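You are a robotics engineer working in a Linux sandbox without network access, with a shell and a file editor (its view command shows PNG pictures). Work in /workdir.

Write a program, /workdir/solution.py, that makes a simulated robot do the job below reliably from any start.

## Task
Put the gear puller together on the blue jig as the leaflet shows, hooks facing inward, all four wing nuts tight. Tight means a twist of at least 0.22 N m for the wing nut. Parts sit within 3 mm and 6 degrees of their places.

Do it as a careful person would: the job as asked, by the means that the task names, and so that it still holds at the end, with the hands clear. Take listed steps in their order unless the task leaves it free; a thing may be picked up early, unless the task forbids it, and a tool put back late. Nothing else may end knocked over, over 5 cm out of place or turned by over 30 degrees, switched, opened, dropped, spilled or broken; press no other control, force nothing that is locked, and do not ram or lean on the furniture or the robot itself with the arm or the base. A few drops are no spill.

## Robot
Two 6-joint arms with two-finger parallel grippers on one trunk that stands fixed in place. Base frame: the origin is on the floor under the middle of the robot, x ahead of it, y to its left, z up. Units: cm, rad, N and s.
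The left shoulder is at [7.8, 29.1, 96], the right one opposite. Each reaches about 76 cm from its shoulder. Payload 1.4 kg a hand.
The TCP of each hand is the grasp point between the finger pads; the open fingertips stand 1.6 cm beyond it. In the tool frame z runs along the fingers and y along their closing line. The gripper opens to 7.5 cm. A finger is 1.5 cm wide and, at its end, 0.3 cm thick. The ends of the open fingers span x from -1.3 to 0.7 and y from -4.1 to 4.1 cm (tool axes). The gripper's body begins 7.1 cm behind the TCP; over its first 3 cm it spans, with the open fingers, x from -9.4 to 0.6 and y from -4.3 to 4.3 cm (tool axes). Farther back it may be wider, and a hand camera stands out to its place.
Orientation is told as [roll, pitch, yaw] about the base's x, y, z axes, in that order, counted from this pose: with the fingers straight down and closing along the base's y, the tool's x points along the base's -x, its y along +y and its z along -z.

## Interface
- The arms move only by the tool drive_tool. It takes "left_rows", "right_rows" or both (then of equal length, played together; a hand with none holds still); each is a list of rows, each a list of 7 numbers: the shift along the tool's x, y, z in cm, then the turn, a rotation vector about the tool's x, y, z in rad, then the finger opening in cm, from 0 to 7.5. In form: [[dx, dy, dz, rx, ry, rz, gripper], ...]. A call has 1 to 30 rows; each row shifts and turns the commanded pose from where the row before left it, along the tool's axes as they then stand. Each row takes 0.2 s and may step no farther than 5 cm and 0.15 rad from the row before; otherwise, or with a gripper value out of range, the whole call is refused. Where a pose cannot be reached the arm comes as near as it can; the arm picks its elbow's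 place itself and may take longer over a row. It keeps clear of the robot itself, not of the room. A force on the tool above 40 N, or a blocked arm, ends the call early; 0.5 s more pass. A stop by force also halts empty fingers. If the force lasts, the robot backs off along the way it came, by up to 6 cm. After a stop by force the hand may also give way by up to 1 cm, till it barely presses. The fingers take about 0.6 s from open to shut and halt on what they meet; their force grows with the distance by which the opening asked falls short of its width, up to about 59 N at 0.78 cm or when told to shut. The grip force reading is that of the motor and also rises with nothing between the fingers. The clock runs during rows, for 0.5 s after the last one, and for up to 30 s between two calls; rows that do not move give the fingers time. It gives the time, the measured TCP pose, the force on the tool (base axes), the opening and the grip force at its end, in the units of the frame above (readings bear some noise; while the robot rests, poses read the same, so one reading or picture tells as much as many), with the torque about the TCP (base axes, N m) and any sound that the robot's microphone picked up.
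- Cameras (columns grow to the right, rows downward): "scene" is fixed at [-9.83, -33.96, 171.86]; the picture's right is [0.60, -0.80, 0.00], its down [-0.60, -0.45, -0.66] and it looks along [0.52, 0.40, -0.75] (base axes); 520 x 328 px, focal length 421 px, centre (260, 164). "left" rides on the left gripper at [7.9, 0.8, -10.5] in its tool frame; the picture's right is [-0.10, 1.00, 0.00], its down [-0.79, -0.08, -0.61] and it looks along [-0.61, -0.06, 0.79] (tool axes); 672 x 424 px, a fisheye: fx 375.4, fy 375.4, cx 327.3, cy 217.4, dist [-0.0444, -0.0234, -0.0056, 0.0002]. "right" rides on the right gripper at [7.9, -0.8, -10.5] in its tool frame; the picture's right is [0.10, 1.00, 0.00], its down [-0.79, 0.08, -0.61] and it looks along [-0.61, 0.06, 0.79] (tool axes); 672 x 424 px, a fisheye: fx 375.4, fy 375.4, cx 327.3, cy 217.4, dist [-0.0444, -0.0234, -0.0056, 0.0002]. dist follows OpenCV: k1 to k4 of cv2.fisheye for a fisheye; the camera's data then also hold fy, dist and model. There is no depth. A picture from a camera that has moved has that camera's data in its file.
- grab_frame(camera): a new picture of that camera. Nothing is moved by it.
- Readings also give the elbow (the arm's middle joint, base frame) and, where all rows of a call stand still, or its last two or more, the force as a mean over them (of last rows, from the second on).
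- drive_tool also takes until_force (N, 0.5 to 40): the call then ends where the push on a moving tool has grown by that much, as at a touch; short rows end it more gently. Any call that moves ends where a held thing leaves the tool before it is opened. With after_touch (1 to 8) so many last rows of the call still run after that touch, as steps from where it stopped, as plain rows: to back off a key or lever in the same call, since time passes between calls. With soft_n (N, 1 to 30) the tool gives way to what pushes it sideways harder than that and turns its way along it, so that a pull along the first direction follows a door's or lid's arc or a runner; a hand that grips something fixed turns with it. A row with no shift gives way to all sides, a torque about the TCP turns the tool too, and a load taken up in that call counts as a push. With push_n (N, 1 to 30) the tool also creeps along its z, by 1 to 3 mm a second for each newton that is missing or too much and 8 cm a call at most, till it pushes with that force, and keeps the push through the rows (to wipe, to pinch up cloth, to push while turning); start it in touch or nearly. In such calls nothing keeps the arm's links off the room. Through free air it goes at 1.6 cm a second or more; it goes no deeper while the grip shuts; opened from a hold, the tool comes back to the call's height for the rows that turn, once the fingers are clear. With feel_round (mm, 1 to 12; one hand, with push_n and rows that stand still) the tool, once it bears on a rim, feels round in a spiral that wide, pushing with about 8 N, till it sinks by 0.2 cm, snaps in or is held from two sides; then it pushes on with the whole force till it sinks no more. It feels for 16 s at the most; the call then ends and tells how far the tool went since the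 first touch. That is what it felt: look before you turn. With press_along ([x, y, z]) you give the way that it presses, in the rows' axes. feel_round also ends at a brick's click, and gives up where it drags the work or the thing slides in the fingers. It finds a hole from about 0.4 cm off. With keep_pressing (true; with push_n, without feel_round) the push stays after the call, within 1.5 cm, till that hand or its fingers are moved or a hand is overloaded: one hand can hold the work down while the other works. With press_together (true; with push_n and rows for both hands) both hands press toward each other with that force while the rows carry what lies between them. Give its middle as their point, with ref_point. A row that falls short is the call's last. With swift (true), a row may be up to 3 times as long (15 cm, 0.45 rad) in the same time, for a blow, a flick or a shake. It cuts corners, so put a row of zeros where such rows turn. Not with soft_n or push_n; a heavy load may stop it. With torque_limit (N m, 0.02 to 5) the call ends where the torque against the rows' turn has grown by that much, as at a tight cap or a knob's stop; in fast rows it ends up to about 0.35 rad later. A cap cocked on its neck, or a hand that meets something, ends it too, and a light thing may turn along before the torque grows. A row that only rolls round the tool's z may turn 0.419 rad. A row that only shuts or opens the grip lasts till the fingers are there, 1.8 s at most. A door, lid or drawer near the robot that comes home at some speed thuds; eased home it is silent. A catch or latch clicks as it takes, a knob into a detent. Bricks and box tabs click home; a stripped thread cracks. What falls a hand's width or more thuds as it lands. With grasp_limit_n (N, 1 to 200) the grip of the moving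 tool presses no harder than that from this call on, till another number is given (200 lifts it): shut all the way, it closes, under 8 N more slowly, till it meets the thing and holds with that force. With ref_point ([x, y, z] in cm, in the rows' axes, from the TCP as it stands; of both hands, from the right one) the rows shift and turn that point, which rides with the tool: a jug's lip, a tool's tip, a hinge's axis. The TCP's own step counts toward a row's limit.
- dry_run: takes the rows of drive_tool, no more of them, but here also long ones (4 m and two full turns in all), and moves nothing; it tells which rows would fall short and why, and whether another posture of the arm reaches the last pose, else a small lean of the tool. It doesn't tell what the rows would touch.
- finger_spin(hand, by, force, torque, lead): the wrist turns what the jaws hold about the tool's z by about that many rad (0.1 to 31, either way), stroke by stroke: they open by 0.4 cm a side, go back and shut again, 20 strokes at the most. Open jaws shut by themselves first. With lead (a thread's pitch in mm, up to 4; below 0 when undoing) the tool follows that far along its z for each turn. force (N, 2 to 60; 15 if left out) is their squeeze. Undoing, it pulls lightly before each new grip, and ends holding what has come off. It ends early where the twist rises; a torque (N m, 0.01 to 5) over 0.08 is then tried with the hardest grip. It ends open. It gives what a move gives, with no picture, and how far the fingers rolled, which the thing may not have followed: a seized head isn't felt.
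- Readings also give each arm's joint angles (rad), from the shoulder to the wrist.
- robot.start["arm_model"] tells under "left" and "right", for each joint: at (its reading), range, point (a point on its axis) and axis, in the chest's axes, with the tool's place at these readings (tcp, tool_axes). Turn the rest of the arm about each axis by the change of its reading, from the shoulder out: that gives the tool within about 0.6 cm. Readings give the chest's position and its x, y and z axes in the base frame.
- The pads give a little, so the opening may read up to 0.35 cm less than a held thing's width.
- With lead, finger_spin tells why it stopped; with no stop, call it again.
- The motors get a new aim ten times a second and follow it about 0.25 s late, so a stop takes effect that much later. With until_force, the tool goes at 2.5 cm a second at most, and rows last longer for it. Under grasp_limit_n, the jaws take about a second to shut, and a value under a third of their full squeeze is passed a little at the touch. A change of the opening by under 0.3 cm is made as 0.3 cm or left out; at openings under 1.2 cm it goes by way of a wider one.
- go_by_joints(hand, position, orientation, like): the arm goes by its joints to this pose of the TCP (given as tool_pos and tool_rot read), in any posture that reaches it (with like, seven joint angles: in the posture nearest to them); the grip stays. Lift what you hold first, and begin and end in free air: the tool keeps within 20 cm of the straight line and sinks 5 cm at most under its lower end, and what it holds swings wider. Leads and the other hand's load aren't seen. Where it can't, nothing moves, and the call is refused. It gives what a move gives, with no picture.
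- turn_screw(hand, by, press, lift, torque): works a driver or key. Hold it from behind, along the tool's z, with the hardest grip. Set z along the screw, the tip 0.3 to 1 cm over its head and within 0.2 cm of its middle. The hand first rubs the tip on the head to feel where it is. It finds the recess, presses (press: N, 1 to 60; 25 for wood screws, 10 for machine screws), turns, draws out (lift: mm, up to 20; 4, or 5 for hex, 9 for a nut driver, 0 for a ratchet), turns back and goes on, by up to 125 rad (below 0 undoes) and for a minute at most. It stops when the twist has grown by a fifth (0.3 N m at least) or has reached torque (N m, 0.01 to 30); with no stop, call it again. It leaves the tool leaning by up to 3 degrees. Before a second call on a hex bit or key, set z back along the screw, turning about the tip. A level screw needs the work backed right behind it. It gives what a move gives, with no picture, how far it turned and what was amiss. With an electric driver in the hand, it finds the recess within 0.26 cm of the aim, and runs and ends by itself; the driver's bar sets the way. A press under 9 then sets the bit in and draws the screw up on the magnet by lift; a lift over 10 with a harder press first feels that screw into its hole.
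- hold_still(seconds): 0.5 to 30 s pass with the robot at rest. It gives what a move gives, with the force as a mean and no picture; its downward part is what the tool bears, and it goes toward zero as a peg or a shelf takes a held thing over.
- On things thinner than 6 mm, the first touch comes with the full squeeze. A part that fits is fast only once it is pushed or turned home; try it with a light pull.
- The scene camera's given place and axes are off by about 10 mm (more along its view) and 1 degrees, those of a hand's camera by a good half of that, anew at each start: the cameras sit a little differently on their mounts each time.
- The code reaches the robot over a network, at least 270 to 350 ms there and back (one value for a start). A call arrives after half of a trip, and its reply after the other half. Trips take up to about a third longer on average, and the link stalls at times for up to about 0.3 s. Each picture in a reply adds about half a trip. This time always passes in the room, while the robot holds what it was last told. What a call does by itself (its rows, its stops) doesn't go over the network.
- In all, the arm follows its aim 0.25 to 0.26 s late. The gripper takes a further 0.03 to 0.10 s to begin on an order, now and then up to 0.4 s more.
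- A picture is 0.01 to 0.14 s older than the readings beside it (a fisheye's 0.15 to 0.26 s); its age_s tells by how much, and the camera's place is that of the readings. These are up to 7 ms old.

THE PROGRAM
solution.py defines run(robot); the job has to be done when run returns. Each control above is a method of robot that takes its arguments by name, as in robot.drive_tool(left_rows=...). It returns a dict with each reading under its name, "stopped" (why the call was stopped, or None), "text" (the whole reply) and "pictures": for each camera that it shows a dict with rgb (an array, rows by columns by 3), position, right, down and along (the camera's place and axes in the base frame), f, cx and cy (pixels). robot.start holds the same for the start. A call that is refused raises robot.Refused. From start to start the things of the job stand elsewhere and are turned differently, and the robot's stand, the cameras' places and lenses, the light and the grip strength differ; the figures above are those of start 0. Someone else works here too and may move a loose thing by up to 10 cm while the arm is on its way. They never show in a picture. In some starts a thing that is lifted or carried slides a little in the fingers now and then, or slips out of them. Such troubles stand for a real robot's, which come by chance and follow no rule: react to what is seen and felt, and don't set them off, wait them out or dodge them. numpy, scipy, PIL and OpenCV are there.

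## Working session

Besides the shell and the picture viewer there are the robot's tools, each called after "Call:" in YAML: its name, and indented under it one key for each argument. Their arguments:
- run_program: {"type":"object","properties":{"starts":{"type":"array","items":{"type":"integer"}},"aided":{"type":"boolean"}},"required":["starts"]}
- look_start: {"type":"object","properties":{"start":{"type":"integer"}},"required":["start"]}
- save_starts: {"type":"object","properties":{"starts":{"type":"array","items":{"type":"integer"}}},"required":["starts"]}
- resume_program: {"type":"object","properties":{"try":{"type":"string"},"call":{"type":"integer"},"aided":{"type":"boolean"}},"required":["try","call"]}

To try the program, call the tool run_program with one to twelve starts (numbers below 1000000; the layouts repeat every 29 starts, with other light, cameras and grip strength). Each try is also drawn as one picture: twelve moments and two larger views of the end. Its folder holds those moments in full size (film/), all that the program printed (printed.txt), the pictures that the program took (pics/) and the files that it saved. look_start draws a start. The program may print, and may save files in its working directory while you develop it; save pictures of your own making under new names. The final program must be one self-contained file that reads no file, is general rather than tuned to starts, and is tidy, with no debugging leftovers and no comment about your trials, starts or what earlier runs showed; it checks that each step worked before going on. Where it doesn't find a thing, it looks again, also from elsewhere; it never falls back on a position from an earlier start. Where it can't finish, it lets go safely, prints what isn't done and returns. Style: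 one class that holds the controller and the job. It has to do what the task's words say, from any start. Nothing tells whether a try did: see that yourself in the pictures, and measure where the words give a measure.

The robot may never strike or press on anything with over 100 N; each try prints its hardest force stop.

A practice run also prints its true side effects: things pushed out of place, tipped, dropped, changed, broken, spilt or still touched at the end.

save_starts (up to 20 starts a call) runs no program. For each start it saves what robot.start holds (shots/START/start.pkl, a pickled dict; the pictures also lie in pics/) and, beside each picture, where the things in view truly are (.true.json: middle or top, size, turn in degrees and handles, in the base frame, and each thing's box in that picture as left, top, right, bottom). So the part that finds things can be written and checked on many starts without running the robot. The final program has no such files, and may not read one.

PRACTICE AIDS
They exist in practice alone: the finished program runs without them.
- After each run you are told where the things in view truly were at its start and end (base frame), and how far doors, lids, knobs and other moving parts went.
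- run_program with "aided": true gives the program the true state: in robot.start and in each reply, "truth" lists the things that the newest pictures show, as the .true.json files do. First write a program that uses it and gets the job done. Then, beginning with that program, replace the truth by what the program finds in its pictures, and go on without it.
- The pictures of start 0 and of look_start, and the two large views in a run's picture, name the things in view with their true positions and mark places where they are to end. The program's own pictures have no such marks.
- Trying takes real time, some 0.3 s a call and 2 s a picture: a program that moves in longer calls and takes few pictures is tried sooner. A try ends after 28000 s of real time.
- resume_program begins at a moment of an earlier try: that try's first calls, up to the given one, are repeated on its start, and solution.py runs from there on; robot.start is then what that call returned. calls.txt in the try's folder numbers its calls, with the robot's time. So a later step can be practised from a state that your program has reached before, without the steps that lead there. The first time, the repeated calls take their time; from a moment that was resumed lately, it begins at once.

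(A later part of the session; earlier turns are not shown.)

Call:
run_program:
  starts: [12,22]
  aided: true

```text
start 12: the program ran to its end; ended at 286 s after 155 calls; force stops 0; side effects: none; picture: runs/010_start12/film.png
truly, at the start (base frame, cm): puller yoke middle [50.2, 48.7, 76.3], turned 156.0 degrees; puller jaw middle [28.0, 61.4, 75.5], turned -179.0 degrees; puller jaw middle [41.8, 70.9, 75.5], turned 111.0 degrees; link bolt middle [25.3, 9.5, 76.9], turned 78.0 degrees; puller link middle [48.4, 6.7, 75.9], turned 0.0 degrees; brass washer middle [32.8, 6.7, 75.8], turned -90.0 degrees; link bolt middle [27.7, 19.7, 76.0], turned 57.0 degrees; puller link middle [48.4, 0.9, 75.9], turned 0.0 degrees; brass washer middle [32.8, 0.9, 75.8], turned -90.0 degrees; link bolt middle [23.4, 32.7, 76.0], turned 76.0 degrees; puller link middle [48.4, -4.9, 75.9], turned 0.0 degrees; brass washer middle [32.8, -4.9, 75.8], turned -90.0 degrees; link bolt middle [57.3, -15.7, 76.0], turned 109.0 degrees; puller link middle [48.4, -10.7, 75.9], turned 0.0 degrees; brass washer middle [32.8, -10.7, 75.8], turned -90.0 degrees; wing nut middle [25.6, 27.6, 75.1], turned -142.0 degrees
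truly, at the end (base frame, cm): puller yoke middle [50.2, 48.7, 76.3], turned 156.0 degrees; puller jaw middle [28.0, 61.4, 75.5], turned -179.0 degrees; puller jaw middle [41.8, 70.9, 75.5], turned 111.0 degrees; link bolt middle [49.8, 30.1, 77.6], turned 118.0 degrees; puller link middle [48.4, 6.7, 75.9], turned 0.0 degrees; brass washer middle [32.8, 6.7, 75.8], turned -90.0 degrees; link bolt middle [45.5, 36.0, 78.2], turned 119.0 degrees; puller link middle [48.4, 0.9, 75.9], turned 0.0 degrees; brass washer middle [32.8, 0.9, 75.8], turned -90.0 degrees; link bolt middle [38.2, 34.3, 76.6], turned 16.0 degrees; puller link middle [48.4, -4.9, 75.9], turned 0.0 degrees; brass washer middle [32.8, -4.9, 75.8], turned -90.0 degrees; link bolt middle [36.3, 33.7, 77.0], turned 120.0 degrees; puller link middle [48.4, -10.7, 75.9], turned 0.0 degrees; brass washer middle [32.8, -10.7, 75.8], turned -90.0 degrees; wing nut middle [25.6, 27.6, 75.1], turned -142.0 degrees
-0.   -0.    0.  ]
held 0.09 [ 0.09  0.03 -0.01  0.01 -0.05  0.  ] 0.51
hover held 0.23 jig 0.86 dgrip [-0.61 -0.02 -0.21] [-0.01  0.76 -0.11] fix [-0.19  0.43 -0.07] rel [-0.42  1.16 15.16  0.11  0.65 -0.13]
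  reach 1.6 [-0.47 -0.01 11.25 -0.14  0.17 -0.07]
  reach 3.1 [-0.31  0.93 11.23 -0.16  0.09  0.24]
  reach 1.6 [ 0.2  -0.45 11.43 -0.11  0.05 -0.17]
  reach 2.0 [-0.28  0.61 11.31 -0.15  0.09 -0.39]
  reach 2.9 [ 0.19 -0.84 11.39 -0.16  0.06  0.36]
aimed held 0.37 jig 0.86 dgrip [-2.46 -0.43 -0.51] [-0.74  4.32 -0.36] fix [ 0.34 -0.18  0.15] rel [-2.79 -0.68 10.68 -0.89  4.51 -0.05]
STATE b2 122
  down [-4.61  0.18  7.86 -1.    5.01  0.16] [-1.8, -0.3, 1.3]
  down [-7.73 -0.54  2.93 -1.18  5.91  0.15] [-0.9, -0.6, 1.9]
  down [-6.7  -0.21  1.17 -1.15  5.77  0.17] [-1.7, -0.5, 3.4]
down held 0.28 jig 0.83 dgrip [-0.14 -0.67 -0.26] [-0.8  -0.18  0.21] fix [ 0.07  1.   -0.19] rel [-6.57 -2.04  1.28 -1.93  5.55  0.22]
=== bolt 3 right 3.120353245339463 tilt 45.0 131
refit bolt 0.68 [-0.67  1.21 -0.05 -0.   -0.   -0.  ]
reach 0.7722324538365004 [ 0.01 -0.11 -0.03  0.   -0.    0.  ]
shut 0.83 53.4 [-0.1  -0.11 -0.01  0.   -0.   -0.  ]
held 0.54 [ 0.07 -0.03  0.15 -0.   -0.02 -0.01] 0.83
hover held 0.57 jig 0.80 dgrip [-0.2   0.28 -0.12] [ 1.15  0.7  -0.03] fix [ 1.34 -1.91  1.5 ] rel [-0.67  1.46 12.6   1.63  0.99  0.21]
  reach 2.7 [-0.4   0.12  5.57  0.3   0.06  0.02]
  reach 3.8 [0.11 1.25 4.4  0.45 0.07 0.01]
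  reach 3.7 [-1.05 -0.7   7.36  0.07  0.29  0.43]
  reach 6.6 [ 1.84  1.26  7.46  0.47 -0.51 -0.27]
  reach 3.9 [-1.26 -0.63  7.37 -0.07  0.43  0.09]
aimed held 0.60 jig 0.83 dgrip [-0.   -0.21 -0.01] [ 0.49  0.43 -0.06] fix [ 1.18 -1.47  1.06] rel [-1.72 -0.79  7.8   0.58  0.86  0.  ]
STATE b3 149
feel 9.100000000000023 time_s: 280.0
left_tool_pos: [24.4, 54.19, 99.45]
left_tool_rot: [0.007, -0.143, 0.904]
left_ft_force: [1.3, 1.5, -0.2]
left_mean force: [0.82, 0.5, -0.95]
left_moment: [0.02, -0.03, 0.03]
left_opening: 2.43
left_finger_force: 0.0
left_joint angles: [-0.915, 0.157, 0.0, 1.583, 1.258, 1.576, -0.01]
left_elbow: [9.7, 34.9, 122.09]
right_tool_pos: [34.35, 33.59, 79.48]
right_tool_rot: [0.093, -1.049, 0.909]
right_ft_force: [1.5, 4.7, 7.7]
right_mean force: [-1.86, -4.17, 4.08]
right_moment: [-0.04, 0.09, -0.01]
right_opening: 0.83
right_finger_force: 54.4
right_joint angles: [1.176, 1.278, 0.0, 0
felt held 0.13 jig 0.70 dgrip [-0.15  0.06 -0.05] [0.08 0.23 0.12] fix [-0.57 -3.12 -1.8 ] rel [ 19.14 -35.75  -3.68  -9.13  -5.12  -0.47]

start 22: the program ran to its end; ended at 302 s after 159 calls; force stops 0; side effects: none; picture: runs/010_start22/film.png
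truly, at the start (base frame, cm): puller yoke middle [54.0, 40.2, 76.6], turned 84.0 degrees; puller jaw middle [28.5, 31.0, 75.5], turned 177.0 degrees; puller jaw middle [51.4, 6.0, 75.6], turned 75.0 degrees; link bolt middle [54.3, -2.1, 76.0], turned 137.0 degrees; puller link middle [48.4, -28.3, 75.9], turned 0.0 degrees; brass washer middle [32.8, -28.3, 75.8], turned -90.0 degrees; link bolt middle [45.3, -22.7, 76.0], turned -176.0 degrees; puller link middle [48.4, -34.1, 75.9], turned 0.0 degrees; brass washer middle [32.8, -34.1, 75.8], turned -90.0 degrees; link bolt middle [25.3, -21.8, 76.0], turned 66.0 degrees; puller link middle [48.4, -39.9, 75.9], turned 0.0 degrees; brass washer middle [32.8, -39.9, 75.8], turned -90.0 degrees; link bolt middle [29.2, -51.9, 76.0], turned 13.0 degrees; puller link middle [48.4, -45.7, 75.9], turned 0.0 degrees; brass washer middle [32.8, -45.7, 75.8], turned -90.0 degrees; wing nut middle [22.2, -44.9, 75.1], turned 51.0 degrees
truly, at the end (base frame, cm): puller yoke middle [54.0, 40.2, 76.6], turned 84.0 degrees; puller jaw middle [28.5, 31.0, 75.5], turned 177.0 degrees; puller jaw middle [51.4, 6.0, 75.6], turned 75.0 degrees; link bolt middle [57.7, -1.4, 74.7], turned 98.0 degrees; puller link middle [48.4, -28.3, 75.9], turned 0.0 degrees; brass washer middle [32.8, -28.3, 75.8], turned -90.0 degrees; link bolt middle [49.8, -4.9, 77.6], turned 179.0 degrees; puller link middle [48.4, -34.1, 75.9], turned 0.0 degrees; brass washer middle [32.8, -34.1, 75.8], turned -90.0 degrees; link bolt middle [38.0, 1.0, 77.6], turned 63.0 degrees; puller link middle [48.4, -39.9, 75.9], turned 0.0 degrees; brass washer middle [32.8, -39.9, 75.8], turned -90.0 degrees; link bolt middle [46.0, 1.0, 77.6], turned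 118.0 degrees; puller link middle [48.4, -45.7, 75.9], turned 0.0 degrees; brass washer middle [32.8, -45.7, 75.8], turned -90.0 degrees; wing nut middle [22.2, -44.9, 75.1], turned 51.0 degrees
    0.    0.  ]
held 0.67 [ 0.08  0.04  0.06  0.   -0.01  0.02] 0.84
hover held 0.67 jig 0.88 dgrip [-0.06  0.08 -0.02] [-0.05  0.23  0.34] fix [-0.9  -0.14  0.23] rel [ 0.5  -2.03 15.96 -0.1  -0.08  0.11]
  reach 5.0 [-1.42 -0.57  8.18  0.3   0.01 -0.19]
  reach 2.5 [-0.69  0.48  8.14  0.67 -0.18 -0.19]
  reach 3.7 [ 0.7  -0.86  8.07  0.64 -0.53 -0.03]
  reach 3.3 [ 0.63  0.81  8.19  0.71 -0.45 -0.81]
  reach 3.0 [ 0.99  0.1   8.15  0.51 -0.47  0.27]
aimed held 0.68 jig 0.87 dgrip [ 0.22 -0.11  0.  ] [-0.11 -0.25  0.1 ] fix [0.1  0.25 0.22] rel [ 0.37  0.61  8.15  0.51 -0.55  0.26]
STATE b2 122
  down [-1.05  0.37  5.57  0.74 -0.26  0.13] [-0.9, -1.4, 1.6]
  down [-1.29  0.24  4.97  0.75 -0.19  0.11] [-3.9, -3.2, 3.7]
  down [-0.35 -0.24  0.    0.5  -0.13  0.18] [-2.3, -2.1, 5.0]
down held 0.50 jig 0.86 dgrip [-0.37 -0.1  -0.15] [-0.11  0.87 -0.2 ] fix [-0.18 -0.39 -0.5 ] rel [-0.02 -0.23  0.57  0.29  0.64  0.06]
=== bolt 3 right 0.5748803008485401 tilt 20.0 130
refit bolt 0.25 [-0.37  0.8   0.   -0.    0.    0.01]
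reach 1.3725322748459945 [-0.08 -0.05 -0.14  0.   -0.    0.  ]
shut 0.0 35.7 [-0.1   0.08 -0.15  0.   -0.    0.  ]
held 0.17 [-0.08 -0.05  0.05 -0.01  0.02  0.  ] 0.0
hover held 0.19 jig 0.91 dgrip [-0.08  0.06  0.02] [0.12 0.14 0.19] fix [-0.89  0.42 -0.31] rel [ 0.05  2.81 14.33  0.29  0.25 -0.12]
  reach 2.7 [ 0.08 -0.79 10.33 -0.38 -0.05 -0.66]
  reach 1.2 [-0.35 -0.32 10.35 -0.23  0.1  -0.08]
  reach 2.6 [-0.78  0.36 10.38 -0.26  0.09 -0.21]
  reach 1.6 [-0.49  0.16 10.32 -0.38 -0.06 -0.83]
  reach 2.9 [ 0.27 -0.85 10.4  -0.38 -0.01  0.  ]
aimed held 0.18 jig 0.90 dgrip [-0.01 -0.12  0.05] [-0.15  0.01 -0.06] fix [-0.55  1.03 -0.09] rel [ 0.56 -0.36 10.23 -0.45 -0.1  -0.09]
STATE b3 153
feel 20.400000000000034 time_s: 295.8
left_tool_pos: [24.71, 53.56, 99.57]
left_tool_rot: [-0.018, -0.164, 0.919]
left_ft_force: [0.4, 1.2, 0.2]
left_mean force: [0.09, 0.24, 0.15]
left_moment: [0.02, 0.01, -0.02]
left_opening: 7.5
left_finger_force: 0.0
left_joint angles: [-0.909, 0.127, 0.0, 1.611, 1.239, 1.555, 0.01]
left_elbow: [9.3, 34.19, 122.18]
right_tool_pos: [34.22, -3.7, 77.85]
right_tool_rot: [-0.002, -0.382, 0.836]
right_ft_force: [-0.6, -4.2, 10.5]
right_mean force: [-2.63, -2.94, 9.15]
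right_moment: [0.01, 0.09, 0.09]
right_opening: 0.0
right_finger_force: 35.9
right_joint angles: [0.747, 0.522, 0.0, 2
felt held 0.32 jig 0.87 dgrip [-0.09 -0.12  0.07] [-0.2   0.16  0.1 ] fix [-1.35  2.02 -1.08] rel [ -4.08  -6.28 -10.8   -1.6    0.18   1.02]
```

```bash
cd /workdir; cut -c1-200 runs/010_start22/printed.txt | grep -v '^left_\|^right_' | head -90; echo; grep -v '^left_\|^right_\|  reach' runs/010_start12/printed.txt | cut -c1-200 | sed -n '20,60p'
```

```text
True /workdir/runs/010_start22
[-0.    0.01 -0.01 -0.06 -0.   -0.02 -0.17 -0.73  0.45 -0.   -0.   -0.    0.    0.    0.04  0.   -0.01  0.  ] [43.8  -5.37] -0.0007743825441217543 [-0. -0.  0. -0.  0.  0.] [0.   0.03 0.02 0.02 0.02 0
[-0.04  0.01  0.    0.03 -0.02  0.04  0.24 -0.09 -0.85 -0.01 -0.   -0.    0.03 -0.35 -0.06 -0.   -0.01 -0.  ] [42.38 -6.4 ] -0.0405667351413476 [-0. -0. -0.  0.  0. -0.] [0.   0.03 0.02 0.02 0.02 0.02
STATE cal 37
-5 76 0 0 (16, "the arm would meet the robot's body")
-5 76 -0.4 0 (15, "the arm would meet the robot's body")
-5 76 0 1.2 (22, "the arm would meet the robot's body")
-5 84 0 0 (16, "the arm would meet the robot's body")
-5 84 -0.4 0 (17, "the arm would meet the robot's body")
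-5 84 0 1.2 (20, "the arm would meet the robot's body")
-52 76 0 0 every row is in reach
-52 76 -0.4 0 every row is in reach
-52 76 0 -1.2 every row is in reach
-52 84 0 0 every row is in reach
-52 84 -0.4 0 every row is in reach
-52 84 0 -1.2 every row is in reach
every row is in reach
=== bolt 0 right 0.03935074049126919 tilt 10.0 50
refit bolt 0.27 [-1.35 -0.31  0.02  0.   -0.   -0.15]
reach 0.8398582921369524 [ 0.06 -0.01  0.09 -0.    0.   -0.  ]
shut 0.84 52.3 [ 0.    0.01  0.08 -0.    0.   -0.  ]
held 0.51 [ 0.07 -0.18  0.08 -0.05 -0.01  0.02] 0.84
hover held 0.44 jig 0.89 dgrip [ 0.08 -0.51  0.11] [-0.84 -0.08 -0.01] fix [1.45 0.67 1.81] rel [ 1.5   0.46 16.06 -0.72  0.14  0.39]
  reach 5.3 [ 0.8  -1.99 12.99 -0.94  0.35  0.04]
  reach 7.6 [ 1.69 -1.77 12.23 -0.92  0.35  0.62]
  reach 8.4 [-1.22  3.01 13.13  0.06  1.07 -0.07]
  reach 7.2 [-2.23  0.32 12.76 -0.49  1.03 -1.06]
  reach 2.8 [ 0.75 -0.44 12.58 -0.63  0.37  0.23]
aimed held 0.51 jig 0.89 dgrip [ 0.06  0.49 -0.17] [0.67 0.09 0.37] fix [-0.24  1.17  0.5 ] rel [-0.41 -1.19 13.7  -0.13  0.47  0.58]
STATE b0 68
  down [-0.74 -0.39 12.73  0.06  0.5   0.67] [1.1, 1.3, 1.7]
  down [-1.9   1.68  6.56  0.72  0.48  0.55] [-1.4, -1.9, 0.9]
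  down [-1.83  1.83  6.23  0.75  0.49  0.56] [-3.6, -3.5, 3.3]
down held 0.47 jig 0.87 dgrip [-0.09 -0.83  0.18] [-1.35  0.11  0.18] fix [-0.12  0.24 -0.07] rel [-1.02  0.68  6.96 -0.67  0.68  0.78]
feel 18.499999999999986 time_s: 138.7
felt held 0.53 jig 0.87 dgrip [ 0.19 -0.59  0.18] [-1.07 -0.23  0.18] fix [-0.24 -0.81 -1.29] rel [-0.19 -1.3   4.9  -4.81 -1.34  0.74]
=== bolt 1 right 0.039851262814935895 tilt 9.999999999999998 78
refit bolt 0.64 [ 0.49  1.5  -0.01 -0.    0.   -0.03]
reach 0.9037384371151091 [ 0.03 -0.05  0.1  -0.    0.   -0.  ]
shut 0.84 52.1 [ 0.14  0.03  0.08 -0.01  0.01 -0.  ]
held 0.59 [-0.01 -0.07  0.03 -0.02  0.02  0.  ] 0.84
hover held 0.61 jig 0.86 dgrip [-0.14  0.    0.09] [-0.28  0.07 -0.98] fix [0.17 0.36 0.04] rel [ 1.25  1.35 14.78 -0.11 -0.12 -1.01]
  reach 1.0 [-0.28  0.09 10.18 -0.22  0.02 -0.15]
aimed held 0.64 jig 0.85 dgrip [-0.03  0.03  0.02] [-0.05  0.19 -0.19] fix [0.63 1.05 0.87] rel [ 0.09  0.82  9.37 -0.24  0.05 -0.48]
STATE b1 96
feel 20.5 time_s: 193.9
felt held 0.49 jig 0.61 dgrip [ 0.41 -0.03 -0.06] [ 0.16 -0.5   0.14] fix [-1.69  3.06 -0.88] rel [-0.62 -1.08  0.27 -1.07  0.37 -0.29]
=== bolt 2 right 0.033427512819496186 tilt 5.0 102
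refit bolt 0.7 [-0.87  0.07 -0.03 -0.   -0.   -0.1 ]
reach 0.7879245383219787 [ 0.07 -0.05  0.09 -0.    0.    0.  ]
shut 0.84 52.1 [ 0.11 -0.05  0.09 -0.    0.    0.  ]
held 0.67 [ 0.08  0.04  0.06  0.   -0.01  0.02] 0.84
hover held 0.67 jig 0.88 dgrip [-0.06  0.08 -0.02] [-0.05  0.23  0.34] fix [-0.9  -0.14  0.23] rel [ 0.5  -2.03 15.96 -0.1  -0.08  0.11]
  reach 5.0 [-1.42 -0.57  8.18  0.3   0.01 -0.19]
  reach 2.5 [-0.69  0.48  8.14  0.67 -0.18 -0.19]
  reach 3.7 [ 0.7  -0.86  8.07  0.64 -0.53 -0.03]
  reach 3.3 [ 0.63  0.81  8.19  0.71 -0.45 -0.81]
  reach 3.0 [ 0.99  0.1   8.15  0.51 -0.47  0.27]
aimed held 0.68 jig 0.87 dgrip [ 0.22 -0.11  0.  ] [-0.11 -0.25  0.1 ] fix [0.1  0.25 0.22] rel [ 0.37  0.61  8.15  0.51 -0.55  0.26]
STATE b2 122
  down [-1.05  0.37  5.57  0.74 -0.26  0.13] [-0.9, -1.4, 1.6]
  down [-1.29  0.24  4.97  0.75 -0.19  0.11] [-3.9, -3.2, 3.7]
  down [-0.35 -0.24  0.    0.5  -0.13  0.18] [-2.3, -2.1, 5.0]
down held 0.50 jig 0.86 dgrip [-0.37 -0.1  -0.15] [-0.11  0.87 -0.2 ] fix [-0.18 -0.39 -0.5 ] rel [-0.02 -0.23  0.57  0.29  0.64  0.06]
=== bolt 3 right 0.5748803008485401 tilt 20.0 130
refit bolt 0.25 [-0.37  0.8   0.   -0.    0.    0.01]
reach 1.3725322748459945 [-0.08 -0.05 -0.14  0.   -0.    0.  ]
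shut 0.0 35.7 [-0.1   0.08 -0.15  0.   -0.    0.  ]
held 0.17 [-0.08 -0.05  0.05 -0.01  0.02  0.  ] 0.0
hover held 0.19 jig 0.91 dgrip [-0.08  0.06  0.02] [0.12 0.14 0.19] fix [-0.89  0.42 -0.31] rel [ 0.05  2.81 14.33  0.29  0.25 -0.12]
  reach 2.7 [ 0.08 -0.79 10.33 -0.38 -0.05 -0.66]
  reach 1.2 [-0.35 -0.32 10.35 -0.23  0.1  -0.08]
  reach 2.6 [-0.78  0.36 10.38 -0.26  0.09 -0.21]
  reach 1.6 [-0.49  0.16 10.32 -0.38 -0.06 -0.83]
  reach 2.9 [ 0.27 -0.85 10.4  -0.38 -0.01  0.  ]
aimed held 0.18 jig 0.90 dgrip [-0.01 -0.12  0.05] [-0.15  0.01 -0.06] fix [-0.55  1.03 -0.09] rel [ 0.56 -0.36 10.23 -0.45 -0.1  -0.09]
STATE b3 153
feel 20.400000000000034 time_s: 295.8
felt held 0.32 jig 0.87 dgrip [-0.09 -0.12  0.07] [-0.2   0.16  0.1 ] fix [-1.35  2.02 -1.08] rel [ -4.08  -6.28 -10.8   -1.6    0.18   1.02]

reach 0.7035811884864944 [ 0.06  0.06  0.02  0.    0.01 -0.01]
shut 0.83 53.9 [ 0.01  0.12  0.06  0.    0.   -0.01]
held 0.76 [-0.   -0.04 -0.   -0.01  0.   -0.  ] 0.83
hover held 0.74 jig 0.86 dgrip [ 0.04  0.1  -0.12] [ 0.27 -0.09 -0.17] fix [ 0.31 -0.42  0.4 ] rel [ 1.21 -0.56 14.82  0.14 -0.05  0.08]
aimed held 0.75 jig 0.86 dgrip [-0.01  0.   -0.07] [ 0.11  0.03 -0.22] fix [ 1.17 -1.64  0.63] rel [ 1.26  0.42 11.58  0.35 -0.03 -0.49]
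STATE b0 68
  down [ 2.37  1.75  8.95  0.73 -0.18 -0.41] [-1.2, -0.5, 0.5]
  down [ 3.37  3.46  4.49  1.33 -0.42 -0.37] [-3.8, -0.3, 2.4]
  down [ 2.91  3.67  4.34  1.35 -0.41 -0.43] [-4.2, -1.1, 3.9]
down held 0.73 jig 0.85 dgrip [ 0.03  0.08 -0.09] [ 0.31 -0.08 -0.09] fix [ 0.82 -1.21 -0.09] rel [ 2.39  3.65  4.98  1.59 -0.46 -0.57]
feel 18.30000000000001 time_s: 136.3
felt held 0.68 jig 0.85 dgrip [ 0.1   0.11 -0.09] [ 0.27 -0.2  -0.33] fix [ 0.44 -0.4  -0.46] rel [ 2.4   3.22  4.79  0.65 -0.21 -1.23]
=== bolt 1 left 0.009032465899562097 tilt 5.0 78
refit bolt 0.78 [-0.48  0.28 -0.03 -0.    0.    0.02]
reach 0.8928315829447087 [ 0.12 -0.04  0.04  0.    0.   -0.  ]
shut 0.83 53.5 [ 0.1   0.04  0.12  0.    0.   -0.01]
held 0.8 [-0.05 -0.05  0.02 -0.02  0.02 -0.01] 0.83
hover held 0.79 jig 0.85 dgrip [ 0.08  0.17 -0.03] [ 0.48 -0.33 -0.07] fix [ 0.25 -1.1   0.65] rel [-0.24 -0.17 14.52  0.59 -0.45 -0.13]
aimed held 0.77 jig 0.84 dgrip [-0.11 -0.04 -0.01] [ 0.01  0.18 -0.09] fix [ 0.84 -0.43  0.94] rel [-0.55  1.17  6.46  0.36  0.09 -0.09]
STATE b1 96
feel 19.69999999999999 time_s: 190.5
felt held 0.57 jig 0.83 dgrip [ 0.28  0.1  -0.08] [ 0.33 -0.44 -0.04] fix [ 0.84  1.98 -0.77] rel [-0.36 -0.75 -0.21 -0.39 -0.4  -0.84]
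=== bolt 2 left 0.0841396264782381 tilt 5.0 102
refit bolt 0.68 [-0.2  -0.02 -0.03 -0.   -0.   -0.02]
reach 0.8954782246193579 [ 0.09  0.1  -0.12 -0.   -0.    0.  ]
shut 0.51 54.1 [ 0.11  0.14 -0.13 -0.   -0.    0.  ]
held 0.09 [ 0.09  0.03 -0.01  0.01 -0.05  0.  ] 0.51
hover held 0.23 jig 0.86 dgrip [-0.61 -0.02 -0.21] [-0.01  0.76 -0.11] fix [-0.19  0.43 -0.07] rel [-0.42  1.16 15.16  0.11  0.65 -0.13]
aimed held 0.37 jig 0.86 dgrip [-2.46 -0.43 -0.51] [-0.74  4.32 -0.36] fix [ 0.34 -0.18  0.15] rel [-2.79 -0.68 10.68 -0.89  4.51 -0.05]
STATE b2 122
  down [-4.61  0.18  7.86 -1.    5.01  0.16] [-1.8, -0.3, 1.3]
  down [-7.73 -0.54  2.93 -1.18  5.91  0.15] [-0.9, -0.6, 1.9]
  down [-6.7  -0.21  1.17 -1.15  5.77  0.17] [-1.7, -0.5, 3.4]
down held 0.28 jig 0.83 dgrip [-0.14 -0.67 -0.26] [-0.8  -0.18  0.21] fix [ 0.07  1.   -0.19] rel [-6.57 -2.04  1.28 -1.93  5.55  0.22]
=== bolt 3 right 3.120353245339463 tilt 45.0 131
refit bolt 0.68 [-0.67  1.21 -0.05 -0.   -0.   -0.  ]
reach 0.7722324538365004 [ 0.01 -0.11 -0.03  0.   -0.    0.  ]
shut 0.83 53.4 [-0.1  -0.11 -0.01  0.   -0.   -0.  ]
held 0.54 [ 0.07 -0.03  0.15 -0.   -0.02 -0.01] 0.83
hover held 0.57 jig 0.80 dgrip [-0.2   0.28 -0.12] [ 1.15  0.7  -0.03] fix [ 1.34 -1.91  1.5 ] rel [-0.67  1.46 12.6   1.63  0.99  0.21]
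aimed held 0.60 jig 0.83 dgrip [-0.   -0.21 -0.01] [ 0.49  0.43 -0.06] fix [ 1.18 -1.47  1.06] rel [-1.72 -0.79  7.8   0.58  0.86  0.  ]
```

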